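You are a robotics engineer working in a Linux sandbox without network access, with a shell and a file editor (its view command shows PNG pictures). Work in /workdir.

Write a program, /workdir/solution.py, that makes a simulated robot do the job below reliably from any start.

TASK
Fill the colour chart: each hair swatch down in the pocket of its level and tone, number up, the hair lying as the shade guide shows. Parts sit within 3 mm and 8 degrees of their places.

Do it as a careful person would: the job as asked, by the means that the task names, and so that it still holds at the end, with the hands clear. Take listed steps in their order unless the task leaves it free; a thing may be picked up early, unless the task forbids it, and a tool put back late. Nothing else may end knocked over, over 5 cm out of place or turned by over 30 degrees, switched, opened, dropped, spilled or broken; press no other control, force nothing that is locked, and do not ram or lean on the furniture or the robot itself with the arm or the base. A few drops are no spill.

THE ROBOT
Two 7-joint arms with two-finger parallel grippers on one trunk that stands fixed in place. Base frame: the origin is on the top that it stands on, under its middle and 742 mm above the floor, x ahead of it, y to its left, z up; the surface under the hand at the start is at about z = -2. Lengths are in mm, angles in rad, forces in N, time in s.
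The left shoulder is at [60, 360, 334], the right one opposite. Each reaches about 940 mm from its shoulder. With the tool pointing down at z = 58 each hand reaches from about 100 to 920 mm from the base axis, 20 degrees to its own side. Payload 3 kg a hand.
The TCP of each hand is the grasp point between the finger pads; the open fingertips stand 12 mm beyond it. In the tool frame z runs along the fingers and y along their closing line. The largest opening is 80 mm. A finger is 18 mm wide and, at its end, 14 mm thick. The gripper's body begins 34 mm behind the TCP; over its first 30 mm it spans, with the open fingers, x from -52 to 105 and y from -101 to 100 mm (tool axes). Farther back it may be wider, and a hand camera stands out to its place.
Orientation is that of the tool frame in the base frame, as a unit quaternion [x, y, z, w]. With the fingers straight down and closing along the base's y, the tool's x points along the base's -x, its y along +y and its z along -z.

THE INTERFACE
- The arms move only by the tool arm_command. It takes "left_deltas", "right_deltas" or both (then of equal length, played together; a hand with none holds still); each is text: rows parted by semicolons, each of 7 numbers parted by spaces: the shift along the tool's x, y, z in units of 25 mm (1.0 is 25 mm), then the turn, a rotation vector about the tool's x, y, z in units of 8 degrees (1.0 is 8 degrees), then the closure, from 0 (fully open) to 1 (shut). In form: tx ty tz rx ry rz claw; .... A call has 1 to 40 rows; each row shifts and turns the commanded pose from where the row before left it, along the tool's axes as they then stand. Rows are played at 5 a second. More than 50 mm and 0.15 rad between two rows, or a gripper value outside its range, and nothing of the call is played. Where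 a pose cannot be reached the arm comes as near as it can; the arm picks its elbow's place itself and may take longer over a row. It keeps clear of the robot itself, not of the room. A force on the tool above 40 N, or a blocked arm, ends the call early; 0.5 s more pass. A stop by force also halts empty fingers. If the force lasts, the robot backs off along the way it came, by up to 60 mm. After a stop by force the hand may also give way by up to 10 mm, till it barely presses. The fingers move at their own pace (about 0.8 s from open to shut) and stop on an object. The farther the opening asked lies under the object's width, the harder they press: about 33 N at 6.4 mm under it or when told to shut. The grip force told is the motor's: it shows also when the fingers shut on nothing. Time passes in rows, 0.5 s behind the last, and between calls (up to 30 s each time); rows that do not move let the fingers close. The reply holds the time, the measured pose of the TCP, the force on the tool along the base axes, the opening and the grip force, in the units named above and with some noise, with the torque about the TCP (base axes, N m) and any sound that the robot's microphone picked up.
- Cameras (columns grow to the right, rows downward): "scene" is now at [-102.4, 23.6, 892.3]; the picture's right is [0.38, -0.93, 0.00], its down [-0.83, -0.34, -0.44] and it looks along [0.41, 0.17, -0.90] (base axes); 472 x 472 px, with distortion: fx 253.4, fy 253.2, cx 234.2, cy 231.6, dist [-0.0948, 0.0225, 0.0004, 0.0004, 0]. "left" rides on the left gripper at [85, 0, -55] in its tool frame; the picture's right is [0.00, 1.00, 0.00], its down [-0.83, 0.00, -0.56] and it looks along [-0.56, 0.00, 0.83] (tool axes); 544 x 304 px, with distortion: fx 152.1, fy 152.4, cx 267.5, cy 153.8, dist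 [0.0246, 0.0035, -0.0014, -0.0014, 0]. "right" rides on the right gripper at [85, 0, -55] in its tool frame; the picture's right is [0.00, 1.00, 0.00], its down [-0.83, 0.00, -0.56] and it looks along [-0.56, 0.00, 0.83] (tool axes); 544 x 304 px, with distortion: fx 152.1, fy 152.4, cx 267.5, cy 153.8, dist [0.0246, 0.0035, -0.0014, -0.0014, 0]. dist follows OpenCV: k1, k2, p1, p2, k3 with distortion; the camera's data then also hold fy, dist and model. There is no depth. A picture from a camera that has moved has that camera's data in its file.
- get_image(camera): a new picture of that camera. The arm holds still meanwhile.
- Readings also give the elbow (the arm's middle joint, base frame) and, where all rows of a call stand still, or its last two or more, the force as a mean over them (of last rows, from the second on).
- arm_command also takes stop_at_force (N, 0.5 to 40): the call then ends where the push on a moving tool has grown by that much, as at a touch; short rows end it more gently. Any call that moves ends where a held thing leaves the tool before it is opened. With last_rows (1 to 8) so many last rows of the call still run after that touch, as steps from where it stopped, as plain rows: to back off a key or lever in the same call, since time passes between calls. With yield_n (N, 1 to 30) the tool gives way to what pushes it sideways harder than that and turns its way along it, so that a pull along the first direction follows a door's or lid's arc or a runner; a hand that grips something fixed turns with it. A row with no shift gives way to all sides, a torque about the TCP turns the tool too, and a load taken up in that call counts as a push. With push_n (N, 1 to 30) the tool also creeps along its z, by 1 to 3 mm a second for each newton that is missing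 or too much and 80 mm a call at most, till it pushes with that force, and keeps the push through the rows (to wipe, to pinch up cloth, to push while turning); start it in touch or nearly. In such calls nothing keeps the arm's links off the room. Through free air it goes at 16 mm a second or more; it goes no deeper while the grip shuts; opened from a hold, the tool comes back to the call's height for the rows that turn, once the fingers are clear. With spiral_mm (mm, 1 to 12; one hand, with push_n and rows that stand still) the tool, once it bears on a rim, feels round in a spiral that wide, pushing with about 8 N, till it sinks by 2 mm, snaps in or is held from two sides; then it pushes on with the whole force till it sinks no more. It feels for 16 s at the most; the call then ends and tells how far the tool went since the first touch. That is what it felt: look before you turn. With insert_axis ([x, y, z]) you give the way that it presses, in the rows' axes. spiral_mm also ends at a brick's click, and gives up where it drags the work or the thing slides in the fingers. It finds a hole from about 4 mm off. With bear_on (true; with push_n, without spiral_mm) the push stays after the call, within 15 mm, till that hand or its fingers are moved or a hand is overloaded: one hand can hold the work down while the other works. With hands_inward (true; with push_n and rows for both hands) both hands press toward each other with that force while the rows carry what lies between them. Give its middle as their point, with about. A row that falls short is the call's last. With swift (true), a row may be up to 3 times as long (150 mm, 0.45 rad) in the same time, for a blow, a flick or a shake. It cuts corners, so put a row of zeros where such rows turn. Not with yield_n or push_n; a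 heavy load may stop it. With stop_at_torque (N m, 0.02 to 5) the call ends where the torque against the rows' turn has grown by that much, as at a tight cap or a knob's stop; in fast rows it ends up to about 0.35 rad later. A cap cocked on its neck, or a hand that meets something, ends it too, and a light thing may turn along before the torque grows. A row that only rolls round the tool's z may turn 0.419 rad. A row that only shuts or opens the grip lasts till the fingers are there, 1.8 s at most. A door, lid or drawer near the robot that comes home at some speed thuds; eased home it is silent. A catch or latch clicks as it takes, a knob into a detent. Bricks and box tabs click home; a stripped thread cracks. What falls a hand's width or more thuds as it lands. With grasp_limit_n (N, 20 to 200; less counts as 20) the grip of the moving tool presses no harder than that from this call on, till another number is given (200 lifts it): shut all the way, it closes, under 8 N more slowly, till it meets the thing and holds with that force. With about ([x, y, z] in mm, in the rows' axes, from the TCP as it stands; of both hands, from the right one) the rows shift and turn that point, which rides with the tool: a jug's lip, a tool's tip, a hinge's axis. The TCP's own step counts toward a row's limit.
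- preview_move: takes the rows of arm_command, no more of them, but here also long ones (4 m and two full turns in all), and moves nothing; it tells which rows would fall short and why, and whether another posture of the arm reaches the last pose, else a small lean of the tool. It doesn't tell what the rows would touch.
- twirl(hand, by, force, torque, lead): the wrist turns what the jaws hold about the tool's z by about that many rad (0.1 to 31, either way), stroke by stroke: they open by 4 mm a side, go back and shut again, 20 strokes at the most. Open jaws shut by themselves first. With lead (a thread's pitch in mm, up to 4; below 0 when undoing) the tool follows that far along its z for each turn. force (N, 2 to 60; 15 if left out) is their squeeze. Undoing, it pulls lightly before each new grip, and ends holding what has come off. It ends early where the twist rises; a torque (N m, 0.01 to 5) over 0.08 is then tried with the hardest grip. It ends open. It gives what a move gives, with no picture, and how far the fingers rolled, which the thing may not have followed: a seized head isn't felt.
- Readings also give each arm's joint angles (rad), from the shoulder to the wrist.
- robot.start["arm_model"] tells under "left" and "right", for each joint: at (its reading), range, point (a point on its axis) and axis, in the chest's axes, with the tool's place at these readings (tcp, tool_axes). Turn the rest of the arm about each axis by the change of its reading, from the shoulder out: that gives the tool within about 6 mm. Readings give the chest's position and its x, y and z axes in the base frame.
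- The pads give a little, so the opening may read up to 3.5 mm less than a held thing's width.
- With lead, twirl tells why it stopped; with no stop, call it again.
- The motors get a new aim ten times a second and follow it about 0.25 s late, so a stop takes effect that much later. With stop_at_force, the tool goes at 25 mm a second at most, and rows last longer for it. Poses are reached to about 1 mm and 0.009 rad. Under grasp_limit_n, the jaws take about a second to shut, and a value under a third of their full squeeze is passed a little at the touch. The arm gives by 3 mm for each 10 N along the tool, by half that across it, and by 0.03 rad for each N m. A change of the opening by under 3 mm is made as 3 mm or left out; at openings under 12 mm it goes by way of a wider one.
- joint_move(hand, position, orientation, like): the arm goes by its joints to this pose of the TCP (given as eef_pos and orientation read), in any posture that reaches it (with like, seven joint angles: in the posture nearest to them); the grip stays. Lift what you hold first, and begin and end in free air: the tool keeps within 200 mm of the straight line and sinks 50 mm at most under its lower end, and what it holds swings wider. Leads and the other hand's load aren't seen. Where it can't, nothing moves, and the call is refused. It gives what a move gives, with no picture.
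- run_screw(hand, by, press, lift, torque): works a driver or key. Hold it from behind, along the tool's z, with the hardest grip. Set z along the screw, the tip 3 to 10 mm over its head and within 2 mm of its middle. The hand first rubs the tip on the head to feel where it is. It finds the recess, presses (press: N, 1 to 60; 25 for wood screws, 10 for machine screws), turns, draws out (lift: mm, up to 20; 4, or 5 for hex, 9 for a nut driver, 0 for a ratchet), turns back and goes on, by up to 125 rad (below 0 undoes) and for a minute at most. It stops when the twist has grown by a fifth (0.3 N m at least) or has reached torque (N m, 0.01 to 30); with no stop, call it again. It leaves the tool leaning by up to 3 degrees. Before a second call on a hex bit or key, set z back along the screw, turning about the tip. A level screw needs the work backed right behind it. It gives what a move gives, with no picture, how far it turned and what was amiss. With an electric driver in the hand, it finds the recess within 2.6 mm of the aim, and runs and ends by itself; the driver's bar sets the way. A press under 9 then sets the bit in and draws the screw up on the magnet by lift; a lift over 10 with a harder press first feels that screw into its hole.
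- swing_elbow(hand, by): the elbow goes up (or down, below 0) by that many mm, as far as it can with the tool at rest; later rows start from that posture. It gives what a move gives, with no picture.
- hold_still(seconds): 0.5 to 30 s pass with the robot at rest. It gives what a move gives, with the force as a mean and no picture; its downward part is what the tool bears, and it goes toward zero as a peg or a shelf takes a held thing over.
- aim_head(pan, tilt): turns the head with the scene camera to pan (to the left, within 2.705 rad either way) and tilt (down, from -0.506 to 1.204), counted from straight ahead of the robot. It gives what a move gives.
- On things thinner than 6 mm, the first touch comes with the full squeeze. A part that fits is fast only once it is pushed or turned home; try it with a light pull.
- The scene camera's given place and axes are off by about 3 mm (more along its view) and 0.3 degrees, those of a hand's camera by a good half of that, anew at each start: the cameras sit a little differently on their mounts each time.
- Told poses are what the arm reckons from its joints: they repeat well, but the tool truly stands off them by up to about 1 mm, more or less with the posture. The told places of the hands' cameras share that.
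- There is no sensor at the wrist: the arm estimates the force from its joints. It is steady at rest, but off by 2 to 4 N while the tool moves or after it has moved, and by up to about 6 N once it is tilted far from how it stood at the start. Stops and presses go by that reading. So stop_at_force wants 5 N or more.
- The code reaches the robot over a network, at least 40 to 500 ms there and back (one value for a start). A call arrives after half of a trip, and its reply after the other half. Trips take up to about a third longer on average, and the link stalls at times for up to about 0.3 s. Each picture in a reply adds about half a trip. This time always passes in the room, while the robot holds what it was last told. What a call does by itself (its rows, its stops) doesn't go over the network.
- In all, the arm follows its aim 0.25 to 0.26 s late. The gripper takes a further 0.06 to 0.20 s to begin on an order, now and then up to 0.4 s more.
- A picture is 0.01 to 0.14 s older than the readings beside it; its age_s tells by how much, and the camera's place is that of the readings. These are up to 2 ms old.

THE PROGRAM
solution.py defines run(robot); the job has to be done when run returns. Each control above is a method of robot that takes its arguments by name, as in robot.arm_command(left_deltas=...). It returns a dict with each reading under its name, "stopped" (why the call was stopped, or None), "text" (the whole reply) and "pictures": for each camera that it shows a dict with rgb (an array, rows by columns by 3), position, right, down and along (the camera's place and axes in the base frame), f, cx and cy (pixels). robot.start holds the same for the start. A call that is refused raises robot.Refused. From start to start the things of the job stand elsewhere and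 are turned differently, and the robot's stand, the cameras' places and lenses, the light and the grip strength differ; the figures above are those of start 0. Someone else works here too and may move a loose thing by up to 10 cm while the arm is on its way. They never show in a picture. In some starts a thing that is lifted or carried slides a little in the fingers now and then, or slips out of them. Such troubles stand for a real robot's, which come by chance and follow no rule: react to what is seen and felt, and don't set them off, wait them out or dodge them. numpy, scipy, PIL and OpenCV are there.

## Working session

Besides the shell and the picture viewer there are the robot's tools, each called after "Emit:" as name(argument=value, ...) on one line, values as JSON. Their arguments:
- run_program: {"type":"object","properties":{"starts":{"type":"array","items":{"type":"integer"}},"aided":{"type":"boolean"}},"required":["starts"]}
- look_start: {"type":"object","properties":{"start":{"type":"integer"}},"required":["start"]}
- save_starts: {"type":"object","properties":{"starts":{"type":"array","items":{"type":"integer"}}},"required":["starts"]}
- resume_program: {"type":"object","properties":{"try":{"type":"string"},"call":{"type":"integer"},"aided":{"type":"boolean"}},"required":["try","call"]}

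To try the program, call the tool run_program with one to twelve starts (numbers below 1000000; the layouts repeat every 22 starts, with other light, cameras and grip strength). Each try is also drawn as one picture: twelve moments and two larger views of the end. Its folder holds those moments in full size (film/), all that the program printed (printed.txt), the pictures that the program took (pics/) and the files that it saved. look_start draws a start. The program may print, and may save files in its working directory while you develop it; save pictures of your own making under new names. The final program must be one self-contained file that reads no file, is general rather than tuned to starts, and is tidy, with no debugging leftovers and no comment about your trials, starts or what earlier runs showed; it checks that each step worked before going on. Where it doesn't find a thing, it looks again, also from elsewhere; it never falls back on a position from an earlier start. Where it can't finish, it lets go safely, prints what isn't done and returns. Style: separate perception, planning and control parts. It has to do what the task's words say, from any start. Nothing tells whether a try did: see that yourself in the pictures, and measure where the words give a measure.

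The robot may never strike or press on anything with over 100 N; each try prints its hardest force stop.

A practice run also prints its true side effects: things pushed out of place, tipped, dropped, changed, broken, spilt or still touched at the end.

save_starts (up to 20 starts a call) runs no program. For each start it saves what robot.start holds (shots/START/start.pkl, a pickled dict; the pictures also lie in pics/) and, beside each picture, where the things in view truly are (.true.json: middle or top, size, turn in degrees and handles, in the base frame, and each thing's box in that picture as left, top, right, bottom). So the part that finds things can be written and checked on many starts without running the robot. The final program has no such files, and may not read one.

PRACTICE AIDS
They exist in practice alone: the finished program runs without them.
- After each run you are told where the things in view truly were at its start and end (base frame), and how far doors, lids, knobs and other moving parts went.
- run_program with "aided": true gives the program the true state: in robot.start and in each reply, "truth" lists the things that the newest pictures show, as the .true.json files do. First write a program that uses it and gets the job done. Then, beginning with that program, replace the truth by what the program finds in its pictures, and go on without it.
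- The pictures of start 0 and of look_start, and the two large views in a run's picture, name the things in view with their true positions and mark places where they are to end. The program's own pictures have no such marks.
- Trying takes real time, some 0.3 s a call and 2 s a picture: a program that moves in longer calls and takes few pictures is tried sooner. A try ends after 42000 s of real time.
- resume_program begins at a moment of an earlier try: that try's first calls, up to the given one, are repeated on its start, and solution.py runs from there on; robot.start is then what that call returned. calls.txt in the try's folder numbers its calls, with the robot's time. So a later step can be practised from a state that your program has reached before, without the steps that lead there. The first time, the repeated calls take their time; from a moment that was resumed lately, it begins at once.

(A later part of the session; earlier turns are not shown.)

```bash
cd /workdir/dev; sed -n 1,340p src/b_perception.py
```

```text
# ----------------------------------------------------------------------------
# Perception
# ----------------------------------------------------------------------------

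# Bold digits in thousandths of the font size: lines (x0, y0, x1, y1, pen) and
# elliptic arcs (x, y, x radius, y radius, from degrees, to degrees, pen).
GLYPHS = {
    "0": [(278, 402, 173, 243, 0, 180, 60), (278, 286, 173, 243, 180, 360, 60), (110, 286, 110, 402, 74), (446, 286, 446, 402, 74)],
    "1": [(122, 52, 467, 52, 68), (301, 60, 301, 635, 71), (264, 638, 111, 537, 42)],
    "3": [(271, 505, 165, 140, -89, 164, 58), (274, 189, 179, 145, -165, 94, 62)],
    "4": [(392, 47, 392, 637, 66), (339, 646, 60, 226, 28), (78, 192, 490, 192, 69)],
    "6": [(289, 217, 172, 174, 0, 360, 61), (296, 358, 197, 288, 47, 211, 58)],
    "8": [(278, 513, 164, 143, 0, 360, 53), (278, 199, 182, 160, 0, 360, 54)],
    ".": [(139, 58, 139, 91, 85)],
}
NIB, DIGIT_HEIGHT, DIGIT_ADVANCE = (21, 45), 688, 556
TEXEL = 0.25
SWATCH_TEXT_WIDTH = 17.6
PAD_OUTLINE = (8.9, 9.0, -4.8, 10.3)
GUIDE_LIP = 10.0
LEGIBLE = 0.9
TILTED = 0.1
EDGE_NOISE, LEAST_SHAPE_SCORE = 0.004, 0.0


class View:
    """A picture together with the camera that took it."""

    def __init__(self, picture, mount=np.eye(4), blur=0.9):
        axes = np.column_stack([picture["right"], picture["down"], picture["along"]])
        self.pose = pose_of(picture["position"], Rotation.from_matrix(axes).as_rotvec()) @ mount
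        self.focal = np.array([picture["f"], picture.get("fy", picture["f"])])
        self.centre = np.array([picture["cx"], picture["cy"]])
        self.distortion = picture.get("dist", np.zeros(5))
        self.blur = blur
        self.rgb = np.asarray(picture["rgb"], np.float32)
        self.grey = self.rgb.mean(2)
        red, green, blue = cv2.split(cv2.GaussianBlur(self.rgb, (0, 0), 0.7))
        self.teal = 2 * (green - red) / (red + green + blue + 30)
        self.open = np.ones(self.grey.shape, np.uint8)

    def project(self, points):
        local = (points - place_of(self.pose)) @ self.pose[:3, :3]
        depth = np.maximum(local[..., 2], 1e-3)
        x, y = np.clip(local[..., 0] / depth, -4, 4), np.clip(local[..., 1] / depth, -4, 4)
        k1, k2, p1, p2, k3 = self.distortion
        r2 = x * x + y * y
        gain = 1 + r2 * (k1 + r2 * (k2 + r2 * k3))
        bent = [x * gain + 2 * p1 * x * y + p2 * (r2 + 2 * x * x), y * gain + 2 * p2 * x * y + p1 * (r2 + 2 * y * y)]
        return np.stack(bent, -1) * self.focal + self.centre

    def sample(self, image, points):
        return pixel_values(image, self.project(points))

    def sees(self, points):
        pixels = self.project(points)
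        return ndimage.map_coordinates(self.open, [pixels[..., 1], pixels[..., 0]], order=0) > 0

    def hide(self, points):
        """Leave out what lies behind the convex body with these corners."""
        cv2.fillConvexPoly(self.open, cv2.convexHull(np.round(self.project(points)).astype(np.int32)), 0)

    def hide_gripper(self, tool, opening):
        for side in (-1, 1):
            tip = grid((-11, 11), side * (opening / 2 + np.array([0, 16])), (-7, 13))
            root = grid((-12, 12), side * (opening / 2 + np.array([0, 29])), (-36, -20))
            self.hide(transform(tool, np.vstack([tip, root])))
        for y in span(100, 20):
            self.hide(transform(tool, grid((-22, 24), (y - 11, y + 11), (-60, -32))))

    def hide_swatch(self, pose):
        self.hide(transform(pose, np.vstack([corners(BLOCK_BOX, 2), corners(HAIR_BOX, 2)])))

    def hide_balls(self, balls):
        directions = unit(grid(*[(-1, 0, 1)] * 3))
        for *centre, radius in balls[transform(inverse(self.pose), balls[:, :3])[:, 2] > 150]:
            self.hide(centre + radius * directions)

    def stretch(self, pose):
        """Pixels per mm along the x and y of a frame, as the columns of a matrix."""
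        pixels = self.project(transform(pose, [(0, 0, 0), (1, 0, 0), (0, 1, 0)]))
        return (pixels[1:] - pixels[0]).T

    def sharpness(self, pose):
        """Resolved points per mm in the plane of a frame, in its worse direction."""
        return np.linalg.svd(self.stretch(pose), compute_uv=False)[-1] / self.blur


def pixel_values(image, pixels):
    return ndimage.map_coordinates(image, [pixels[..., 1], pixels[..., 0]], float, order=1, mode="nearest")


def texel_axes(size):
    return np.meshgrid(span(size[0] / 2, TEXEL), span(size[1] / 2, TEXEL), indexing="ij")


def draw_rectangle(size, width, depth):
    x, y = texel_axes(size)
    return np.clip((width / 2 - abs(x)) / TEXEL + 0.5, 0, 1) * np.clip((depth / 2 - abs(y)) / TEXEL + 0.5, 0, 1)


def text_advance(text):
    return DIGIT_ADVANCE * (len(text) - text.count(".") / 2)


def draw_text(size, text, font_size):
    """Share of ink in each texel of a patch with the text in its middle."""
    ink = np.zeros((DIGIT_HEIGHT + 200, int(text_advance(text)) + 200), np.uint8)
    for index, letter in enumerate(text):
        left = 100 + int(text_advance(text[:index]))
        for x, y, *rest, pen in GLYPHS[letter]:
            if len(rest) == 2:
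                cv2.line(ink, (left + x, 100 + y), (left + rest[0], 100 + rest[1]), 1, pen)
            else:
                cv2.ellipse(ink, (left + x, 100 + y), rest[:2], 0, rest[2], rest[3], 1, pen)
    scale = 1000 / font_size
    smooth = cv2.blur(cv2.dilate(ink, np.ones(NIB, np.uint8)).astype(np.float32), (int(TEXEL * scale) | 1,) * 2)
    return pixel_values(smooth, np.stack(texel_axes(size), -1) * scale + np.array(ink.shape[::-1]) / 2)


class Pattern:
    """A flat patch that shows one of several known images."""

    def __init__(self, images, window, step, shadows=False):
        self.images = np.asarray(images, np.float32)
        self.points = grid(span(window[0] / 2, step), span(window[1] / 2, step), [0])
        middle = np.array(self.images.shape[1:]) // 2
        self.texels = tuple((np.round(self.points[:, :2] / TEXEL).astype(int) + middle).T)
        self.shading = np.linalg.qr(np.hstack([self.points + UP] + shadows * [self.points[:, :1] ** 2]))[0]

    def normalised(self, values):
        """Values without their brightness, contrast and even shading."""
        return unit(values - values @ self.shading @ self.shading.T)

    def expected(self, view, pose):
        """The images as that camera would blur them."""
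        pixels = grid(span(4, TEXEL), span(4, TEXEL)) @ view.stretch(pose).T
        kernel = np.exp(-0.5 * (length(pixels) / view.blur) ** 2).reshape(len(span(4, TEXEL)), -1)
        blurred = [cv2.filter2D(image, -1, kernel / kernel.sum()) for image in self.images]
        return self.normalised(np.array([image[self.texels] for image in blurred]))

    def seen(self, view, poses):
        return self.normalised(view.sample(view.grey, transform(poses, self.points)))

    def match(self, view, poses):
        """Correlation with each image, for one pose or for a stack of nearby poses."""
        typical = poses if poses.ndim == 2 else poses[len(poses) // 2]
        return self.seen(view, poses) @ self.expected(view, typical).T

    def in_sight(self, view, pose, share=0.99):
        facing = unit(place_of(view.pose) - place_of(pose)) @ pose[:3, 2] > 0.15
        return facing and view.sees(transform(pose, self.points)).mean() >= share


def draw_swatch_top(shade, size=(30, 30)):
    ink = draw_text(size, shade, 1000 * SWATCH_TEXT_WIDTH / text_advance(shade))
    return 0.45 + 0.55 * draw_rectangle(size, BLOCK_WIDTH, BLOCK_DEPTH) - 0.9 * ink


NUMBER = Pattern([draw_swatch_top(shade) for shade in SHADES], (17, 11), 0.5, shadows=True)
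NUMBER_PLACE = shift(z=BLOCK_HEIGHT)
RIM = Pattern([draw_rectangle((44, 40), 28.4, 24.4) - draw_rectangle((44, 40), 21.6, 17.6)], (34, 30), 1)
RIM_PLACE = shift(z=RIM_HEIGHT - 0.4)
LEVEL_HEADING = Pattern([-draw_text((40, 30), level, 23) for level in LEVELS], (30, 18), 1)
LEVEL_PLACES = [shift(x - 0.5, -171, BOARD_HEIGHT) for x in COLUMN_X]
TONE_HEADING = Pattern([-draw_text((40, 36), tone, 30.5) for tone in TONES], (30, 26), 1)
TONE_PLACES = [shift(-121.1, y - 4.7, BOARD_HEIGHT) for y in ROW_Y]
RULE = Pattern([-draw_rectangle((20, 16), 30, 0.7)], (10, 6), 0.5)
RULE_PLACES = [shift(x, y - 54.85, BOARD_HEIGHT) for x in span(92, 46) for y in ROW_Y]


def refine(pose, spread, clues, prior=None):
    """Fit a thing's pose to clues (view, pattern, image index, place on the thing).

    spread tells how far it may be off the prior along and about its own axes.
    """
    spread = np.asarray(spread, float)
    free = np.flatnonzero(spread)
    prior = pose if prior is None else prior
    expected = [pattern.expected(view, pose @ place)[index] for view, pattern, index, place in clues]

    def posed(values):
        change = np.zeros(6)
        change[free] = values * spread[free]
        return prior @ pose_of(change[:3], change[3:])

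    def misfit(values):
        trial = posed(values)
        seen = [pattern.seen(view, trial @ place) for view, pattern, _, place in clues]
        return np.concatenate([a - b for a, b in zip(seen, expected)] + [0.02 * values])

    start = np.r_[place_of(inverse(prior) @ pose), turn_between(prior, pose)][free] / spread[free]
    return posed(least_squares(misfit, start + 1e-3, method="lm", xtol=1e-4, ftol=1e-6, max_nfev=200).x)


def climb(score, start, steps, halvings=4):
    """Pattern search for the best of a score that takes a stack of parameter rows."""
    best, steps = np.asarray(start, float), np.asarray(steps, float)
    around = grid(*[(0, -1, 1)] * len(best))
    for _ in range(80):
        trials = best + around * steps
        scores = score(trials)
        best = trials[scores.argmax()]
        if scores.argmax() == 0:
            steps, halvings = steps / 2, halvings - 1
            if halvings < 0:
                break
    return best, scores.max()


def find_camera_mount(views, tools):
    """How far a hand camera sits off its told place, from the edges of the open finger pads."""
    half, back, top, tip = PAD_OUTLINE
    share = np.linspace(0.25, 0.8, 8)[:, None]
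    edges, outward = [], []
    for side in (-1, 1):
        inner, outer = side * (FULL_OPENING / 2 + 1), side * (FULL_OPENING / 2 + back)
        line = np.array([(half, inner, tip), (half, outer, tip), (half, outer, top), (-half, outer, top), (-half, inner, top)])
        edges += [a + share * (b - a) for a, b in zip(line, line[1:])]
        outward += [(0, 0, 1), (0, side, 0), (0, side, 0), (-1.5, 0, 0)]
    edges, outward = np.array(edges), 0.6 * np.array(outward)[:, None]

    def contrast(mounts):
        steps = []
        for view, tool in zip(views, tools):
            offsets = (mounts @ view.pose[:3, :3].T)[:, None, None]
            light, dark = (view.sample(view.grey, transform(tool, edges + s * outward) - offsets) for s in (1, -1))
            steps.append(np.arcsinh((light - dark) / 10).mean((1, 2)))
        return np.mean(steps, 0)

    trials = grid(span(6, 0.6), span(6, 0.6), span(9, 1))
    return pose_of(climb(contrast, trials[contrast(trials).argmax()], (0.3, 0.3, 0.5))[0])


def table_likeness(view):
    """Picture with 1 where the table's teal shows and 0 where something else does."""
    values = view.teal[(view.open > 0) & (view.grey > 30)]
    table = np.median(values[values > np.percentile(values, 97) - 0.1])
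    return np.clip((view.teal - table + 0.15) / 0.1, 0, 1)


def outline_samples(outline, gap, count=12):
    """Points just inside and just outside the edges of a flat counter-clockwise outline."""
    outline = np.asarray(outline, float)
    normal = unit(np.cross(outline[1] - outline[0], outline[2] - outline[1]))
    share = np.linspace(0.04, 0.96, count)[:, None]
    on = np.vstack([a + share * (b - a) for a, b in zip(outline, outline[1:])])
    inward = np.repeat(unit(np.cross(normal, np.diff(outline, axis=0))), count, 0)
    return on + gap * inward, on - gap * inward


def find_outline(view, outline, height, trials):
    """The level pose, near one of the trials (x, y, yaw), at which an outline stands out from the table."""
    table = table_likeness(view)

    def contrast(rows, gaps):
        poses = level_pose(rows[:, 0], rows[:, 1], height, rows[:, 2])
        scores = []
        for gap in gaps:
            inside, outside = (view.sample(table, transform(poses, p)) for p in outline_samples(outline, gap))
            scores.append((outside * (1 - inside) - inside).mean(1))
        return np.mean(scores, 0)

    rough = np.concatenate([contrast(part, [18]) for part in np.array_split(trials, 20)])
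    fine = functools.partial(contrast, gaps=(3, 7, 14))
    fits = [climb(fine, start, (6, 6, 0.03)) for start in trials[np.argsort(-rough)[:5]]]
    (x, y, yaw), score = max(fits, key=lambda fit: fit[1])
    return level_pose(x, y, height, yaw) if score > 0.3 else None


def find_chart_outline(view):
    """Rough pose of the chart, taken to face the robot."""
    (x0, y0, _), (x1, y1, z) = BOARD_BOX
    outline = [(x0, y0, z), (x1, y0, z), (x1, y1, z), (x0, y1, z), (x0, y0, z)]
    return find_outline(view, outline, -5.0, grid(np.arange(150, 750, 20), span(500, 20), span(1.5, 0.1) - np.pi / 2))


def find_guide(view, chart):
    """Pose of the shade guide's foot, from the lower part of its leaning face."""
    x, y, z = GUIDE_WIDTH / 2, GUIDE_DEPTH / 4, GUIDE_HEIGHT / 4
    outline = np.array([(-x, y, z), (-x, 0, 0), (0, 0, 0), (x, 0, 0), (x, y, z)]) + (0, GUIDE_LIP, 0)
    trials = grid(np.arange(200, 900, 20), span(600, 20), yaw_of(chart.pose) + span(0.8, 0.08))
    return find_outline(view, outline, chart.table, trials)


def guide_corners(guide, margin=0.0):
    section = [(-margin, 0), (GUIDE_DEPTH + margin, 0), (GUIDE_DEPTH, GUIDE_HEIGHT + margin)]
    return transform(guide, [(s * (GUIDE_WIDTH / 2 + margin), y, z) for s in (-1, 1) for y, z in section])


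def chart_clues(view, chart, filled=()):
    """The chart's marks in sight: headings, empty pockets and the numbers in filled ones."""
    marks = [(LEVEL_HEADING, LEVELS.index(level), place) for level, place in zip(chart.levels, LEVEL_PLACES)]
    marks += [(TONE_HEADING, TONES.index(tone), place) for tone, place in zip(chart.tones, TONE_PLACES)]
    for index, shade in enumerate(SHADES):
        seat = chart.seat(shade)
        marks.append((NUMBER, index, seat @ NUMBER_PLACE) if shade in filled else (RIM, 0, seat @ RIM_PLACE))
    return [(view, *mark) for mark in marks if mark[0].in_sight(view, chart.pose @ mark[2])]


def clue_scores(clues, poses):
    return np.array([pattern.match(view, poses @ place)[..., index] for view, pattern, index, place in clues])


def locate_chart(view, rough):
    """Exact pose of the chart from its pockets' rims, or None."""
    clues = [clue for clue in chart_clues(view, Chart(rough)) if clue[1] is RIM]
    if len(clues) < 6:
        return None

    def score(rows):
        return clue_scores(clues, rough @ level_pose(*rows.T)).mean(0)

    trials = grid(span(15, 2.5), span(15, 2.5), [0], span(0.03, 0.03))
    best, _ = climb(score, trials[score(trials).argmax()], (1.5, 1.5, 3, 0.01), 1)
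    pose = refine(rough @ level_pose(*best), (5, 5, 5, 0, 0, 0.05), clues)
    return pose if np.median(clue_scores(clues, pose)) > 0.6 else None


def read_headings(views, pose, pattern, places, names):
    """The order of the chart's levels or tones, or None where it can't be read."""
    scores = np.zeros((len(places), len(names)))
    near = pose_of(grid(span(2, 1), span(2, 1), [0]))
    for view, (row, place) in itertools.product(views, enumerate(places)):
        if pattern.in_sight(view, pose @ place):
            scores[row] = np.maximum(scores[row], pattern.match(view, pose @ place @ near).max(0))
    rows, order = linear_sum_assignment(-scores)
    return tuple(names[i] for i in order) if np.sort(scores[rows, order])[1] > 0.75 else None


def read_chart(views, rough):
    """The chart as the last of these views shows it, with its headings, or None."""
    pose = locate_chart(views[-1], rough)
    if pose is None:
        return None
    levels = read_headings(views, pose, LEVEL_HEADING, LEVEL_PLACES, LEVELS)
    tones = read_headings(views, pose, TONE_HEADING, TONE_PLACES, TONES)
    return Chart(pose, levels, tones) if levels and tones else None
```

```bash
cd /workdir/dev; sed -n 340,670p src/b_perception.py
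```

```text
def find_blur(view, chart):
    """The blur, in pixels, with which this camera shows the chart's headings."""
    clues = [clue for clue in chart_clues(view, chart) if clue[1] is not RIM]
    scores = {view.blur: 0.0}
    for view.blur in np.arange(0.5, 1.7, 0.1) if clues else ():
        scores[view.blur] = clue_scores(clues, chart.pose).mean()
    view.blur = max(scores, key=scores.get)
    return view.blur


def find_camera_lean(view, tool, chart):
    """The turn of a hand camera about the fingers that makes the chart lie level, and the chart's pose then."""
    seen = refine(chart.pose, (5, 5, 5, 0.01, 0.01, 0.02), chart_clues(view, chart))
    turn = pose_of(place_of(tool), np.cross(seen[:3, 2], UP)) @ pose_of(-place_of(tool))
    return inverse(view.pose) @ turn @ view.pose, level_pose(*place_of(turn @ seen), yaw_of(seen))


def locate_pocket(view, chart, shade, filled):
    """Pose of one pocket as this camera sees it, from the marks between it and the camera."""
    seat = chart.seat(shade)
    middle = (place_of(seat) + place_of(inverse(chart.pose) @ view.pose)) / 2
    clues = chart_clues(view, chart, filled)
    clues += [(view, RULE, 0, place) for place in RULE_PLACES if RULE.in_sight(view, chart.pose @ place)]
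    clues = [clue for clue in clues if length((place_of(clue[3]) - middle)[:2]) < 105]
    if sum(clue[1] not in (NUMBER, RULE) for clue in clues) >= 2:
        clues = [clue for clue in clues if clue[1] is not NUMBER]
    pose = chart.pose
    for least in (-1, 0.7):
        clues = [clue for clue, score in zip(clues, clue_scores(clues, pose)) if score > least]
        if len(clues) < 2:
            return chart.pose @ seat
        pose = refine(pose, (1, 1, 1, 0, 0, 0.005), clues, chart.pose)
    return pose @ seat


@dataclass
class Reading:
    """A swatch's number as one picture shows it."""

    pose: np.ndarray
    scores: np.ndarray
    sharpness: float

    @property
    def shade(self):
        return SHADES[self.scores.argmax()]

    @property
    def evidence(self):
        """Log-likelihood of each shade against the best one."""
        misfit = np.log(1.02 - self.scores)
        return min(self.sharpness, 2.0) ** 2 * (misfit.min() - misfit)


def number_clues(views, shade):
    return [(view, NUMBER, SHADES.index(shade), NUMBER_PLACE) for view in views]


def fit_number(view, starts, lean):
    """The reading that fits best, from a starting pose for each of a few likely shades."""
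    poses = [refine(start, (3, 3, 1 + 10 * lean, lean, lean, 0.2), number_clues([view], shade)) for shade, start in starts]
    matches = np.array([NUMBER.match(view, pose @ NUMBER_PLACE) for pose in poses])
    best = poses[matches.max(1).argmax()]
    return Reading(best, matches.max(0), view.sharpness(best @ NUMBER_PLACE))


def read_number(view, guess):
    """Read the number of a block that lies near the guess, any way round, level or tilted."""
    steps = grid(span(2, 1), span(2, 1), [0], span(0.24, 0.12))
    trials = [guess @ level_pose(0, 0, 0, quarter * np.pi / 2) @ level_pose(*steps.T) for quarter in range(4)]
    rough = np.vstack([NUMBER.match(view, poses @ NUMBER_PLACE) for poses in trials])
    if rough.max() < 0.55:
        return None
    likely = np.argsort(-rough.max(0))[:4]
    reading = fit_number(view, [(SHADES[i], np.vstack(trials)[rough[:, i].argmax()]) for i in likely], 0)
    tilted = fit_number(view, [(reading.shade, reading.pose)], 0.3)
    if tilt_of(tilted.pose) > TILTED and 1 - tilted.scores.max() < 0.8 * (1 - reading.scores.max()):
        reading = fit_number(view, [(SHADES[i], tilted.pose) for i in np.argsort(-tilted.scores)[:4]], 0.3)
    return reading if reading.scores.max() > 0.88 and NUMBER.in_sight(view, reading.pose @ NUMBER_PLACE, 0.9) else None


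def legible(view, pose, spare=0.0):
    return NUMBER.in_sight(view, pose @ NUMBER_PLACE, 0.9 + spare) and view.sharpness(pose @ NUMBER_PLACE) > LEGIBLE + spare


def find_numbers(view, chart, around, reach):
    """Readings of all blocks that stand number up within reach of a point."""
    axis = span(reach + 15, 1.0)
    points = grid(around[0] + axis, around[1] + axis, [0]).reshape(len(axis), len(axis), 3)
    points[..., 2] = chart.floor(points) + BLOCK_HEIGHT
    top_view = view.sample(view.grey, points).astype(np.float32)
    block = ndimage.gaussian_filter(NUMBER.images.mean(0), 0.9 / TEXEL)
    yaws = np.arange(0, 180, 15)
    turned = [ndimage.rotate(block, yaw, reshape=False, order=1, mode="nearest")[8:-8:4, 8:-8:4] for yaw in yaws]
    matches = np.array([cv2.matchTemplate(top_view, image, cv2.TM_CCOEFF_NORMED) for image in turned])
    border = len(turned[0]) // 2
    points = points[border:-border, border:-border]
    best = matches.max(0) * view.sees(points)
    peaks = np.argwhere((best == ndimage.maximum_filter(best, 11)) & (best > 0.4))
    readings = []
    for i, j in sorted(peaks, key=lambda peak: -best[tuple(peak)])[:16]:
        guess = level_pose(*(points[i, j] - BLOCK_HEIGHT * UP), np.radians(yaws[matches[:, i, j].argmax()]))
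        known = any(length(place_of(other.pose) - place_of(guess)) < 14 for other in readings)
        if not known and legible(view, guess):
            readings += filter(None, [read_number(view, guess)])
    return readings


def find_held(view, tool, held, shade):
    """The held swatch's pose in the tool's frame, in case it has slid between the fingers."""
    believed, clues = tool @ held, number_clues([view], shade)
    y, z, pitch = grid(span(9, 1), span(8, 2), span(0.45, 0.15)).T
    trials = believed @ NUMBER_PLACE @ pose_of(np.c_[0 * y, y, z], pitch[:, None] * (1, 0, 0)) @ inverse(NUMBER_PLACE)
    starts = [believed, *trials[np.argsort(-clue_scores(clues, trials)[0])[:2]]]
    fits = [refine(start, (0.5, 3, 3, 0.15, 0.01, 0.02), clues, believed) for start in starts]
    seen = max(fits, key=lambda fit: clue_scores(clues, fit)[0])
    slide, turn = place_of(inverse(believed) @ seen) * (0, 1, 1), turn_between(believed, seen) * (1, 0, 0)
    slid = clue_scores(clues, seen)[0] > 0.85 and (length(slide) > 2 or length(turn) > TILTED)
    return held @ pose_of(slide, turn) if slid else held


def edge_map(view, blur):
    """For each pixel a complex number: twice the direction of the edge there, 1 long if it is a clear one."""
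    down, right = np.gradient(np.log(cv2.GaussianBlur(view.rgb, (0, 0), 0.7) + 20), axis=(0, 1))
    doubled = (down - 1j * right) ** 2
    return ndimage.gaussian_filter(view.open * doubled.sum(2) / (abs(doubled).sum(2) + EDGE_NOISE), blur)


def block_edges():
    """The block's edges as rows of points, and the normals of the two faces at each."""
    half = np.array([BLOCK_WIDTH, BLOCK_DEPTH, BLOCK_HEIGHT]) / 2
    lines, normals = [], []
    for axis, a, b in itertools.product(range(3), (-1, 1), (-1, 1)):
        lines.append(np.roll(grid(np.linspace(-0.9, 0.9, len(HAIR_SECTIONS)), [a], [b]), axis, 1) * half + BLOCK_MIDDLE)
        normals.append(np.roll([(0, a, 0), (0, 0, b)], axis, 1))
    return np.array(lines), np.array(normals)


BLOCK_EDGES, EDGE_FACES = block_edges()


def hair_outlines(towards):
    """The two lines that bound the hair, seen from each of these directions."""
    y, z, wide, thick = HAIR_SECTIONS.T
    halves = np.column_stack([wide, 0 * y, thick])
    outward = unit(np.cross(towards, (0, 1, 0))[:, None] * halves) * halves
    return np.column_stack([0 * y, y, z]) + np.stack([outward, -outward], 1)


def shape_scores(views, edge_maps, poses):
    """How well the pictures' edges follow the block and the hair of a swatch at each pose, 1 at best."""
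    found, sought = np.zeros((2, 2, len(poses)))
    for view, edges in zip(views, edge_maps):
        towards = unit(np.einsum("ni,nij->nj", place_of(view.pose) - place_of(poses), poses[:, :3, :3]) - BLOCK_MIDDLE)
        facing = (EDGE_FACES @ towards.T).max(1).T > 0.1
        for part, (lines, shown) in enumerate([(BLOCK_EDGES, facing[..., None]), (hair_outlines(towards), 1)]):
            pixels = view.project(transform(poses[:, None], lines))
            middles = np.clip((pixels[:, :, 1:] + pixels[:, :, :-1] + 1) / 2, 0, np.array(edges.shape[::-1]) - 1).astype(int)
            steps = np.diff(pixels, axis=2) @ (1, 1j) + 1e-6
            weights = shown * np.minimum(abs(steps), 4) * (0.2 + 0.8 * view.open[middles[..., 1], middles[..., 0]])
            found[part] += (weights * (edges[middles[..., 1], middles[..., 0]] * steps.conj() / steps).real).sum((1, 2))
            sought[part] += weights.sum((1, 2))
    shares = found / (sought + 5)
    return (shares.mean(0) + shares.min(0)) / 2


def find_bright_faces(views, chart, around, reach, count):
    """Places over the table or the chart where all pictures show something as light and wide as a block."""
    axis, heights = span(reach, 2.5), chart.table + np.arange(15, 56, 2.5)
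    points = grid(around[0] + axis, around[1] + axis, heights).reshape(len(axis), len(axis), -1, 3)
    light = np.zeros(points.shape[:3])
    for view in views:
        white = np.log(ndimage.grey_opening(cv2.GaussianBlur(view.rgb.min(2), (0, 0), 0.7), 5) + 10)
        standing_out = ndimage.gaussian_filter(np.clip(white - ndimage.grey_opening(white, 41), 0, 0.3), 3.5)
        light += np.sqrt(np.where(view.sees(points), view.sample(standing_out, points), 0.05))
    peaks = light == ndimage.maximum_filter(light, 7)
    return points[peaks][np.argsort(-light[peaks])[:count]]


def likely_attitudes():
    """The ways round that a fallen swatch may lie, or stand on its end."""
    yaws = np.arange(40) * np.pi / 20
    angles = np.vstack([grid(yaws, span(0.6, 0.2), np.arange(12) * np.pi / 6), grid(yaws, [-np.pi / 2], [0])])
    return pose_of(turn=Rotation.from_euler("ZXY", angles).as_rotvec())


def find_shape(views, chart, around, reach, known):
    """Pose of a swatch that lies any way up near a point and is none of the known ones, or None."""
    rough, fine = ([edge_map(view, blur) for view in views] for blur in (2.2, 0.8))
    taken = np.array([transform(pose, [BLOCK_MIDDLE])[0] for pose in known] + [1000 * UP])

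    def possible(places):
        return (length(places[:, None] - taken).min(1) > 12) & (places[:, 2] > chart.floor(places) + 4)

    def score(blocks, edge_maps):
        return shape_scores(views, edge_maps, blocks @ pose_of(-BLOCK_MIDDLE)) * possible(place_of(blocks))

    places = find_bright_faces(views, chart, around, reach, 30) - BLOCK_MIDDLE
    trials = [moved(likely_attitudes(), place) for place in places[possible(places)][:6]]
    if not trials:
        return None
    blocks = np.vstack([poses[np.argsort(-score(poses, rough))[:24]] for poses in trials])
    random = np.random.default_rng(0)
    for size in np.geomspace(3.5, 0.3, 24):
        nudges = size * np.vstack([np.zeros(6), random.normal(size=(30, 6))])
        trials = blocks[:, None] @ pose_of(0.6 * nudges[:, :3], nudges[:, 3:] * (0.035, 0.07, 0.035))
        scores = score(trials.reshape(-1, 4, 4), rough if size > 1.2 else fine).reshape(len(blocks), -1)
        kept = np.argsort(-scores.max(1))[:int(0.8 * len(blocks)) + 3]
        blocks = trials[kept, scores[kept].argmax(1)]
    find_shape.score = scores.max()
    return blocks[0] @ pose_of(-BLOCK_MIDDLE) if scores.max() > LEAST_SHAPE_SCORE else None


def find_table(view, chart):
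    """The smallest rectangle round all that shows of the table top."""
    points = grid(np.arange(-500, 1300, 10), span(1100, 10), [chart.table]).reshape(180, -1, 3)
    top = (view.sample(table_likeness(view), points) > 0.5) & view.sees(points)
    labels, _ = ndimage.label(ndimage.binary_opening(top, iterations=2))
    points = points[(np.bincount(labels.ravel())[labels] > 150) & (labels > 0)]
    angle = np.radians(cv2.minAreaRect(points[:, :2].astype(np.float32))[2])
    frame = level_pose(0, 0, chart.table, yaw_of(chart.pose) + wrapped(4 * (angle - yaw_of(chart.pose))) / 4)
    local = transform(inverse(frame), points)
    return Table(frame @ pose_of((local.max(0) + local.min(0)) / 2), np.ptp(local, axis=0)[:2] / 2)


def find_spots(view, table):
    """Middles of the swatch-sized things on the table: those seen whole, and those partly hidden."""
    step = 3.0
    x, y = (span(half - 30, step) for half in table.half)
    points = transform(table.pose, grid(x, y, [10])).reshape(len(x), len(y), 3)
    seen = view.sees(points)
    labels, count = ndimage.label(ndimage.binary_opening(seen & (view.sample(table_likeness(view), points) < 0.6)))
    border = ~ndimage.binary_erosion(seen, iterations=2)
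    whole, partial = [], []
    for blob in (labels == label for label in range(1, count + 1)):
        if 200 < blob.sum() * step ** 2 < 8000:
            (partial if border[blob].mean() > 0.2 else whole).append(points[blob].mean(0) - 10 * UP)
    return whole, partial


@dataclass(eq=False)
class Swatch:
    """What is known about one swatch."""

    pose: np.ndarray
    evidence: np.ndarray

    @property
    def shade(self):
        return SHADES[self.evidence.argmax()]

    def lies_at(self, pose, distance, angle):
        return length(place_of(self.pose) - place_of(pose)) < distance and length(turn_between(self.pose, pose)) < angle

    def covers(self, point):
        return length(transform(self.pose, [(0, -20, 0)])[0, :2] - point[:2]) < 32


class Scene:
    """All that has been seen so far."""

    def __init__(self, table, chart, guide):
        self.table, self.chart, self.guide = table, chart, guide
        self.swatches = []

    def seated(self, swatch):
        error = inverse(self.chart.pocket(swatch.shade)) @ swatch.pose
        return length(place_of(error) * (1, 1, 0.7)) < 2.8 and tilt_of(error) < TILTED and abs(yaw_of(error)) < 0.12

    def filled(self):
        return {swatch.shade for swatch in self.swatches if self.seated(swatch)}

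    def loose(self):
        return [swatch for swatch in self.swatches if not self.seated(swatch)]

    def missing(self):
        return set(SHADES) - {swatch.shade for swatch in self.swatches}

    def doubles(self):
        counts = collections.Counter(swatch.shade for swatch in self.swatches)
        return [swatch for swatch in self.swatches if counts[swatch.shade] > 1]

    def forget(self, swatch):
        self.swatches = [known for known in self.swatches if known is not swatch]

    def note(self, view, around, reach):
        """Take in the numbers that a picture shows near a point; tells which swatches those are."""
        seen = []
        for reading in find_numbers(view, self.chart, around, reach):
            swatch = next((known for known in self.swatches if known.lies_at(reading.pose, 10, 0.5)), None)
            if swatch is None:
                swatch = Swatch(reading.pose, np.zeros(len(SHADES)))
                self.swatches = [known for known in self.swatches if not known.lies_at(reading.pose, 14, 4)] + [swatch]
            swatch.pose = reading.pose
            swatch.evidence = swatch.evidence + reading.evidence
            seen.append(swatch)
        return seen

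    def spots(self, view):
        """Places on the table where a picture shows something that may be a swatch, whole or in part."""
        view.hide(transform(self.chart.pose, corners(BOARD_BOX, 6)))
        view.hide(transform(self.chart.pose, corners(TABS_BOX, 6)))
        view.hide(guide_corners(self.guide, 8))
        view.hide(corners(POST_FOOT_BOX))
        view.hide(corners(POST_PLATE, 4))
        for plate in ARM_PLATES:
            view.hide(corners(plate, 4))
        return find_spots(view, self.table)

    def least_seen(self, views, tried):
        """The place on the table, near the chart and not yet tried, of which these pictures show least."""
        points = transform(self.chart.pose, grid(span(660, 15), span(480, 15), [10])).reshape(len(span(660, 15)), -1, 3)
        free = (self.table.edge_distance(points) > 30) & (self.chart.floor(points) == self.chart.table)
        free &= box_distance(transform(inverse(self.guide), points), GUIDE_BOX) > 0
        for box in (POST_FOOT_BOX, *ARM_PLATES):
            free &= box_distance(points[..., :2], np.array(box)[:, :2]) > 0
        for place in tried:
            free &= length(points - place) > 90
        unseen = free * 0.1 ** np.sum([view.sees(points) for view in views], 0)
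        likely = np.exp(-(length(points - place_of(self.chart.pose)) / 500) ** 4)
        chance = ndimage.gaussian_filter(unseen * likely, 3) * unseen ** 0.1
        return points[np.unravel_index(chance.argmax(), chance.shape)]
```

```bash
cd /workdir/dev; cat build.sh ed.py dbg.py rep.sh setup.py t_plan.py; echo ------; cat ex9.py; echo; cat logs.py
```

```text
#!/bin/bash
# build.sh [debug]
cd /workdir/dev; cat src/[a-y]_*.py > sol.py
if [ -n "$1" ]; then cat sol.py "$@" > ../solution.py; else cp sol.py ../solution.py; fi
def edit(f,*pairs):
    p='/workdir/dev/src/'+[n for n in __import__('os').listdir('/workdir/dev/src') if n.startswith(f+'_')][0] if len(f)==1 else f
    s=open(p).read()
    for a,b in zip(pairs[::2],pairs[1::2]):
        if isinstance(a,tuple):
            assert s.count(a[0])==1,(s.count(a[0]),a[0]);i=s.index(a[0]);j=s.index(a[1],i+1) if a[1] else len(s);s=s[:i]+b+s[j:]
        else:
            assert s.count(a)==1,(s.count(a),a);s=s.replace(a,b)
    open(p,'w').write(s)


# ---- debug wrapper ----
import time, pickle, traceback
np.set_printoptions(suppress=True,precision=2,linewidth=220)
LOG=[];DBG={'truth':[]}
def _p(*a): print('%6.1f'%DBG['job'].hands['left'].readings['clock'],*a)
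def _pp(P): return '%s %.1f'%(place_of(P).round(1),np.degrees(yaw_of(P)))+(' tilt %.0f'%np.degrees(tilt_of(P)) if tilt_of(P)>.02 else '')
def _wrap(cls,name,after=None,before=None):
    f=getattr(cls,name)
    def g(self,*a,**k):
        if before: before(self,*a,**k)
        r=f(self,*a,**k)
        if after: after(self,r,*a,**k)
        return r
    setattr(cls,name,g)
class _R:
    def __init__(s,r): s.r=r;s.start=r.start;s.Refused=r.Refused;s.n=0
    def __getattr__(s,k):
        f=getattr(s.r,k)
        def g(**a):
            r=f(**a);s.n+=1
            if k=='get_image':
                DBG['truth']=r.get('truth',[]);c=a['camera'];j=DBG['job'];h=j.hands.get(c)
                LOG.append(dict(n=s.n,cam=c,truth=DBG['truth'],tool=h and h.tool,width=h and h.width,mount=h and h.mount,blur=h and h.blur,phase=DBG.get('phase'),chart=j.scene and j.scene.chart.pose,guide=j.scene and j.scene.guide,notes=[]))
            if k=='preview_move' and 'short' in r['text']: _p('   PREVIEW',r['text'][:170],'...',r['text'][-130:])
            if k=='arm_command' and (r['stopped'] or 'out of reach' in r['text']):
                h=[x for x in HANDS if x+'_deltas' in a][0];_p('   STOP #%d'%s.n,(r['stopped'] or r['text'][r['text'].index('out of reach'):])[:130],r[h+'_eef_pos'],r[h+'_ft_force'],r[h+'_gripper_width'])
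            if 'spiral_mm' in a: _p('   SPIRAL',[x[-22:] for x in r['text'].split('\n') if 'first touch' in x])
            if k=='joint_move': _p('   posture',a['hand'],np.array(a['position']),DBG['job'].hands[a['hand']].joints[2],'->',r[a['hand']+'_joint angles'][2],round(a['like'][2],2),r['stopped'] or '')
            return r
        return g
def _move(self,m):
    DBG['phase']=m.kind;_p('#%d'%self.robot.n,m.kind.upper(),m.swatch.shade,m.hand,'cost %.1f'%m.cost,_pp(m.swatch.pose),'h%d p%d'%(np.degrees(heading_and_lean(m.grasp.tool)[0]).round(),np.degrees(np.arcsin(m.grasp.tool[2,0])).round()),'' if m.kind=='insert' else _pp(m.target))
for _k in ('insert','relay','drag'): _wrap(Job,_k,before=_move)
_wrap(Job,'look_at',before=lambda s,p,h=0:(DBG.update(phase='look'),_p('#%d'%s.robot.n,'look',p.round(),h)))
_wrap(Job,'search',before=lambda s:_p('SEARCH',len(s.scene.missing())),after=lambda s,r:_p('search done',s.scene.missing(),len(s.scene.swatches)))
_wrap(Job,'study_chart',lambda s,r,n:_p('chart',n,r,_pp(s.scene.chart.pose),s.scene.chart.levels,s.scene.chart.tones,'blur %.1f'%s.hands[n].blur,'mount',place_of(s.hands[n].mount),np.degrees(turn_between(np.eye(4),s.hands[n].mount))))
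_wrap(Job,'find_scene',lambda s,r:_p('guide',_pp(s.scene.guide@shift(0,96.5)),[(t['centre'],t['yaw']) for l in LOG for t in l['truth'] if t['name']!='hair swatch'][:1]))
_wrap(Hand,'seat',lambda s,r,g,*a:_p('   seat',r,(place_of(s.tool)-place_of(g))@g[:3,:3],'F',s.reading('ft_force'),s.width))
_fn=find_numbers
def find_numbers(view,*a):
    t=time.time();R=_fn(view,*a);LOG[-1]['notes']+=[('read',r.pose,r.scores,r.sharpness) for r in R]
    _p('   read',' '.join('%s(%.2f/%.1f/%.1f)'%(r.shade,r.scores.max(),r.sharpness,-np.sort(r.evidence)[-2]) for r in R),'%.1fs'%(time.time()-t));return R
_fh=find_held
def find_held(view,tool,held,shade,*a):
    P=tool@held;F=refine(P,(.5,3,3,.15,.01,.02),number_clues([view],shade));r=_fh(view,tool,held,shade,*a);LOG[-1]['notes'].append(('held',held,shade,r))
    _p('   held',place_of(inverse(P)@F),np.degrees(turn_between(P,F)),clue_scores(number_clues([view],shade),P),clue_scores(number_clues([view],shade),F),'' if r is held else 'LOST' if r is None else ('SLID',place_of(inverse(held)@r),np.degrees(turn_between(held,r))));return r
_lp=locate_pocket
def locate_pocket(view,chart,shade,filled):
    r=_lp(view,chart,shade,filled);LOG[-1]['notes'].append(('pocket',r,shade,set(filled)));_p('   pocket',place_of(inverse(chart.pocket(shade))@r));return r
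_wrap(Job,'__init__',lambda s,r,*a:DBG.update(job=s))
_run=run
def run(robot):
    t=time.process_time()
    try: _run(_R(robot))
    except Exception: print(traceback.format_exc())
    pickle.dump(LOG,open('log.pkl','wb'));print('cpu %.0f'%(time.process_time()-t),'pics',len(LOG));print('.'*1300)
#!/bin/bash
# rep.sh run [start]
for d in /workdir/runs/$(printf %03d $1)_start${2:-*}; do f=$d/printed.txt
echo "== $(basename $d) L$(( ${d##*start} % 22 )) ins $(grep -c INSERT $f) drag $(grep -c DRAG $f) relay $(grep -c RELAY $f) spiral $(grep -c SPIRAL $f) looks $(grep -c ' look ' $f) post $(grep -c posture $f) prev $(grep -c PREVIEW $f) slid $(grep -c SLID $f) | $(grep '^cpu' $f) | $(grep '^All\|^Not in' $f)"
awk '/INSERT|DRAG|RELAY/{m=$0} /^Setback|^Stopped|Error|passed its|blocked|left the tool|out of reach|seat False/{if(m!="")print m; m=""; print "      " $0}' $f | sed 's/stopped in row//; s/; the command[^[]*/ /; s/  */ /g' | cut -c1-170 | head -${3:-14}
done
from common import load,truth,pickle,loadpic
from sol import *
import time,sys
np.set_printoptions(suppress=True,precision=2,linewidth=200)
S=pickle.load(open('/workdir/dev/scenes.pkl','rb'))
def desc(g): 
    h,l=heading_and_lean(g.tool);return 'h%d pitch %d'%(round(np.degrees(h)),round(np.degrees(np.arcsin(g.tool[2,0]))))
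def setup(i):
    s=load(i);c,g,o=S[i];ch=Chart(c);chest=pose_of(s['chest position'])
    arms={h:Arm(s['arm_model'][h],chest) for h in HANDS};sc=Scene(Table(*o),ch,g);pl=Planner(arms,sc)
    P=[level_pose(*t['centre'][:2],c[2,3],np.radians(t['yaw']))@shift(0,20) for t in truth(i) if t['name']=='hair swatch']
    perm=np.random.default_rng(i).permutation(16)
    sc.swatches=[Swatch(p,np.eye(16)[k]) for p,k in zip(P,perm)]
    return sc,pl
def only(sc,x,y):
    sc.swatches=[min(sc.swatches,key=lambda w:length(place_of(w.pose)[:2]-(x,y)))];return sc.swatches[0]
from common import load,truth,pickle
from sol import *
import time,sys
np.set_printoptions(suppress=True,precision=2,linewidth=200)
S=pickle.load(open('scenes.pkl','rb'));n=collections.Counter()
def desc(g): 
    h,l=heading_and_lean(g.tool);return 'h%d pitch %d'%(round(np.degrees(h)),round(np.degrees(np.arcsin(g.tool[2,0]))))
for i in map(int,sys.argv[1:]):
    s=load(i);c,g,o=S[i];ch=Chart(c);chest=pose_of(s['chest position']);t0=time.time()
    arms={h:Arm(s['arm_model'][h],chest) for h in HANDS};sc=Scene(Table(*o),ch,g);pl=Planner(arms,sc)
    P=[level_pose(*t['centre'][:2],c[2,3],np.radians(t['yaw']))@shift(0,20) for t in truth(i) if t['name']=='hair swatch']
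    perm=np.random.default_rng(i).permutation(16)
    sc.swatches=[Swatch(p,np.eye(16)[k]) for p,k in zip(P,perm)]
    tools={h:pose_of(s[h+'_eef_pos'],Rotation.from_quat(s[h+'_orientation']).as_rotvec()) for h in HANDS};J={h:np.array(s[h+'_joint angles']) for h in HANDS};rows=[0]
    def go(h,goal,op,sw=None,held=None):
        t=time.time();r=next(routes(pl.room(h,sw,J[other_hand(h)]),tools[h],J[h],goal,op,held),None)
        if r is None or time.time()-t>2: print('    ROUTE',r is not None,h,place_of(tools[h]),place_of(goal),'%.1fs'%(time.time()-t))
        if r is not None:
            r,q=r;rows[0]+=len(r);n['elbow']+=safe_stretch(pl.room(h,sw,J[other_hand(h)]),J[h],r,q)<len(r)-1
            for a,b in zip(r,r[1:]): assert length(turn_between(a,b))<.149
            if held is not None and r[:,2,3].max()>c[2,3]+90: print('    high carry',r[:,2,3].max().round())
        tools[h]=goal;J[h]=arms[h].solve(goal[None])[0][0]
    for h in HANDS: go(h,pl.rests[h],80)
    for sw in sc.swatches:
        if not pl.outlooks(place_of(sw.pose)+18*UP,65,tools): print('no outlook',place_of(sw.pose))
    act=None
    for k in range(30):
        if not sc.loose():break
        m=pl.next_move(sc.loose(),act);n[m.kind]+=1
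        if m.kind is None: print('   STUCK',[(place_of(w.pose).round(),np.degrees(yaw_of(w.pose)).round()) for w in sc.loose()]);break
        if m.cost>EASY or m.kind!='insert': print('  ',m.kind,m.hand,'%.1f'%m.cost,place_of(m.swatch.pose).round(),np.degrees(yaw_of(m.swatch.pose)).round(),desc(m.grasp),(place_of(m.target)-place_of(m.swatch.pose)).round(),'intr',pl.room(m.hand).intrusion((m.swatch.pose@m.grasp.tool)[None]))
        if act and act!=m.hand: go(act,pl.rests[act],32)
        act=m.hand;go(act,moved(m.swatch.pose@m.grasp.tool,LIFT*UP),32)
        goal=moved(m.target@m.grasp.tool,(LIFT-10*(m.kind=='insert'))*UP)
        if m.kind=='drag': tools[act]=goal;J[act]=arms[act].solve(goal[None])[0][0]
        else: go(act,goal,20,m.swatch,inverse(m.grasp.tool))
        m.swatch.pose=m.target
    print('L',i,'moves',k,'rows',rows,'%.0fs'%(time.time()-t0),flush=True)
print(n)
------


def true_list(job,name):
    job.picture(name);return [t for t in DBG['truth'] if t['name']=='hair swatch']
def nearest(T,p): return min(T,key=lambda t:length(np.array(t['centre'][:2])-p[:2]))
def tpose(t): return level_pose(*t['centre'][:2],t['centre'][2]-9,np.radians(t['yaw']))@shift(0,20)
def slides(job,rng):
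    sc,pl=job.scene,job.planner;job.park()
    for c in ('scene','left','right'):
        for t in true_list(job,c):
            P=tpose(t);P[2,3]=sc.chart.table
            if not any(s.lies_at(P,5,4) for s in sc.swatches): sc.swatches.append(Swatch(P,np.eye(16)[len(sc.swatches)%16]))
    bad=set();n=0
    for _ in range(3000):
        if n>=40: break
        sw=max([s for s in sc.swatches if s not in bad and 280<s.pose[0,3]<520],key=lambda s:pl.room('left',s).ground_slack(s.pose[None])[0]+rng.uniform(0,5))
        name='left' if sw.pose[1,3]>0 else 'right';hand=job.hands[name];room=pl.room(name,sw)
        kind='push' if n%5<2 else 'drag';side=rng.choice([0,1,-1]);op=80*abs(side)
        h=np.pi+rng.uniform(-1.2,1.2)
        if kind=='push': pitch=rng.choice([0,-15,-24,20,35]);a=h+rng.choice([-1,1])*np.pi/2+rng.uniform(-.45,.45)
        else: pitch=rng.choice([0,0,-15,-26,-26,-35,15,30,44]);a=rng.uniform(0,6.283)
        d=np.array([np.cos(a),np.sin(a),0]);p=np.radians(pitch)
        if room.ground_slack(moved(sw.pose,np.arange(10,90,10)[:,None]*d)).min()<22: continue
        tip=pointing_down(h)@pose_of(turn=(0,p,0))@shift(9*np.sign(p),-side*46,-FINGERTIP)
        if kind=='drag': tool=moved(tip,place_of(sw.pose)+18*UP-3*d);way=70*d
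        else:
            tip=pointing_down(h)@pose_of(turn=(0,p,0))@shift(0,-side*46,-6);tip=moved(tip,(2+6.4*np.cos(p)+9*abs(np.sin(p)))*UP)
            back=np.arange(10,80.);tools=moved(tip,place_of(sw.pose)-back[:,None]*d)
            loc=transform(inverse(tools),transform(sw.pose,SWATCH_POINTS));gap=np.min([box_distance(loc,b).min(1) for b in finger_boxes(op)],0)
            i=np.argmax(gap>3);tool=tools[i];way=(back[i]-17+70)*d
            if gap[i]<=3: continue
        if np.isinf(room.judge(np.array([tool,moved(tool,LIFT*UP),moved(tool,way/2),moved(tool,way)]),op)).any(): continue
        n+=1;hand.opening=op
        try: job.go(name,moved(tool,LIFT*UP),[tool])
        except Setback: continue
        hand.grip(op);mode=''
        if kind=='drag':
            ok=hand.touch_down(tool,5);dz=hand.height_over(tool);mode=rng.choice(['pos','push'])
            if mode=='pos': hand.draw_along(way)
            else: hand.follow(straight_line(hand.aim,moved(hand.aim,way),5),push_n=8,insert_axis=(-hand.aim[2,:3]).tolist(),stop_at_force=15)
        else:
            ok=hand.descend(tool,18);dz=hand.height_over(tool)
            if ok: hand.move(moved(hand.aim,way))
        st=hand.readings['stopped'];F=hand.reading('ft_force');dz2=hand.height_over(tool);went=(place_of(hand.tool)-place_of(tool))@d-length(way)+70
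        c=transform(sw.pose,[(0,-20,0)])[0]+40*d
        t1=nearest(true_list(job,name) or [dict(centre=[0,0,0])],c);hand.rise(70);t2=nearest(true_list(job,name),c);P=tpose(t2);P[2,3]=sc.chart.table
        m=place_of(P)-place_of(sw.pose)
        print('R',kind,mode,'side %d p%d dir/tool %d dir/sw %d'%(side,pitch,np.degrees(wrapped(a-h)),np.degrees(wrapped(a-yaw_of(sw.pose)))),'ok' if ok else 'NO','dz %.1f %.1f went %d moved %d %d turn %d tilt %d %d F %.0f %.0f'%(dz,dz2,went,m@d,np.cross(d,m)[2],np.degrees(wrapped(yaw_of(P)-yaw_of(sw.pose))),t1.get('tilt',0),t2.get('tilt',0),F@d,F[2]),'STOPPED' if st else '')
        sw.pose=P
        if t2.get('tilt',0)>5: bad.add(sw);sc.swatches.append(Swatch(moved(P,35*UP),sw.evidence));bad.add(sc.swatches[-1])
def drops(job,rng):
    sc,pl=job.scene,job.planner;job.survey();done=set();k=0
    for _ in range(22):
        m=cheapest([pl.insertion(h,s) for h in HANDS for s in sc.loose() if s not in done])
        if m.cost>EASY: break
        k+=1;hand=job.hands[m.hand]
        try:
            if k<=5: job.insert(m);continue
            job.pick(m);room=pl.room(m.hand)
            for _ in range(200):
                x=rng.uniform(-100,100) if k%4 else rng.choice([-1,1])*rng.uniform(100,260)
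                P=sc.chart.pose@level_pose(x,rng.uniform(-140,110),LIFT,rng.normal(0,.8));T=P@inverse(job.held)
                if all(length((place_of(s.pose)-place_of(P))[:2])>75 for s in done) and np.isfinite(room.judge(T[None],20)[0]): break
            T=T@pose_of(turn=rng.normal(0,.12,3))
            job.go(m.hand,T);hand.grip(26);job.held=None;hand.rise(50);hand.grip(80)
            t=nearest(true_list(job,m.hand),transform(P,[(0,-20,0)])[0]);print('R drop',t)
            for dz in (0,10):
                s=Swatch(moved(tpose(t),dz*UP),m.swatch.evidence);sc.swatches.append(s);done.add(s)
            views=[];point=np.r_[t['centre'][:2]+rng.normal(0,10,2),sc.chart.table+25]
            for j in range(5):
                for name,tool in pl.outlooks(point,75,{m.hand:hand.tool},views):
                    try: job.go(name,tool)
                    except Setback: continue
                    views.append(job.picture(name));LOG[-1]['notes'].append(('drop',k,point,t,m.swatch.shade,[(s.pose,s.shade) for s in sc.swatches if s not in done]));break
        except Setback as e:
            print('Setback',e);done.add(m.swatch);job.recover(m)
def _run(robot):
    job=Job(robot);job.find_scene();key=round(robot.start['pictures']['scene']['position'][0],1)
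    rng=np.random.default_rng(int(abs(key)*10))
    (slides if key in SLIDES else drops)(job,rng)
SLIDES=[-104.1, -97.9, -93.5]

from common import *
from sol import *
import glob,time,sys
np.set_printoptions(suppress=True,precision=2,linewidth=200)
def runlog(n,st='*'):
    d=glob.glob('/workdir/runs/%03d_start%s'%(int(n),st))[0];L=pickle.load(open(d+'/log.pkl','rb'))
    F=[f for f in sorted(glob.glob(d+'/pics/*.png'),key=lambda f:int(f.split('/')[-1].split('_')[0])) if '/000_' not in f]
    assert len(F)==len(L),(len(F),len(L))
    for l,f in zip(L,F): l['file']=f
    return L
def view(l,hide=True):
    p=loadpic(l['file'])
    if l['cam']=='scene': return View(p)
    v=View(p,l['mount'] if np.ndim(l['mount'])==2 else pose_of(l['mount']),l['blur'])
    if hide: v.hide_gripper(l['tool'],l['width'])
    return v
def crop(v,P,half=30,k=8,lines=()):
    c=v.project(P).round().astype(int)-half
    M=np.array([[k,0,-k*c[0]+(k-1)/2],[0,k,-k*c[1]+(k-1)/2]],float)
    im=cv2.warpAffine(v.rgb[:,:,::-1].astype(np.uint8),M,(2*half*k,)*2,flags=cv2.INTER_CUBIC)
    for L,col in zip(lines,((0,0,255),(0,255,0),(255,0,0),(0,255,255))*9): cv2.polylines(im,[(16*(v.project(L)@M[:,:2].T+M[:,2])).astype(np.int32)],True,col,1,cv2.LINE_AA,4)
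    return im
def mont(ims,cols,f='/workdir/tmp/a.png'):
    ims=list(ims);ims+=[ims[0]*0]*(-len(ims)%cols);cv2.imwrite(f,np.vstack([np.hstack(ims[i:i+cols]) for i in range(0,len(ims),cols)]))
TOP=np.array([(-10,-8,18),(10,-8,18),(10,8,18),(-10,8,18.)])
```

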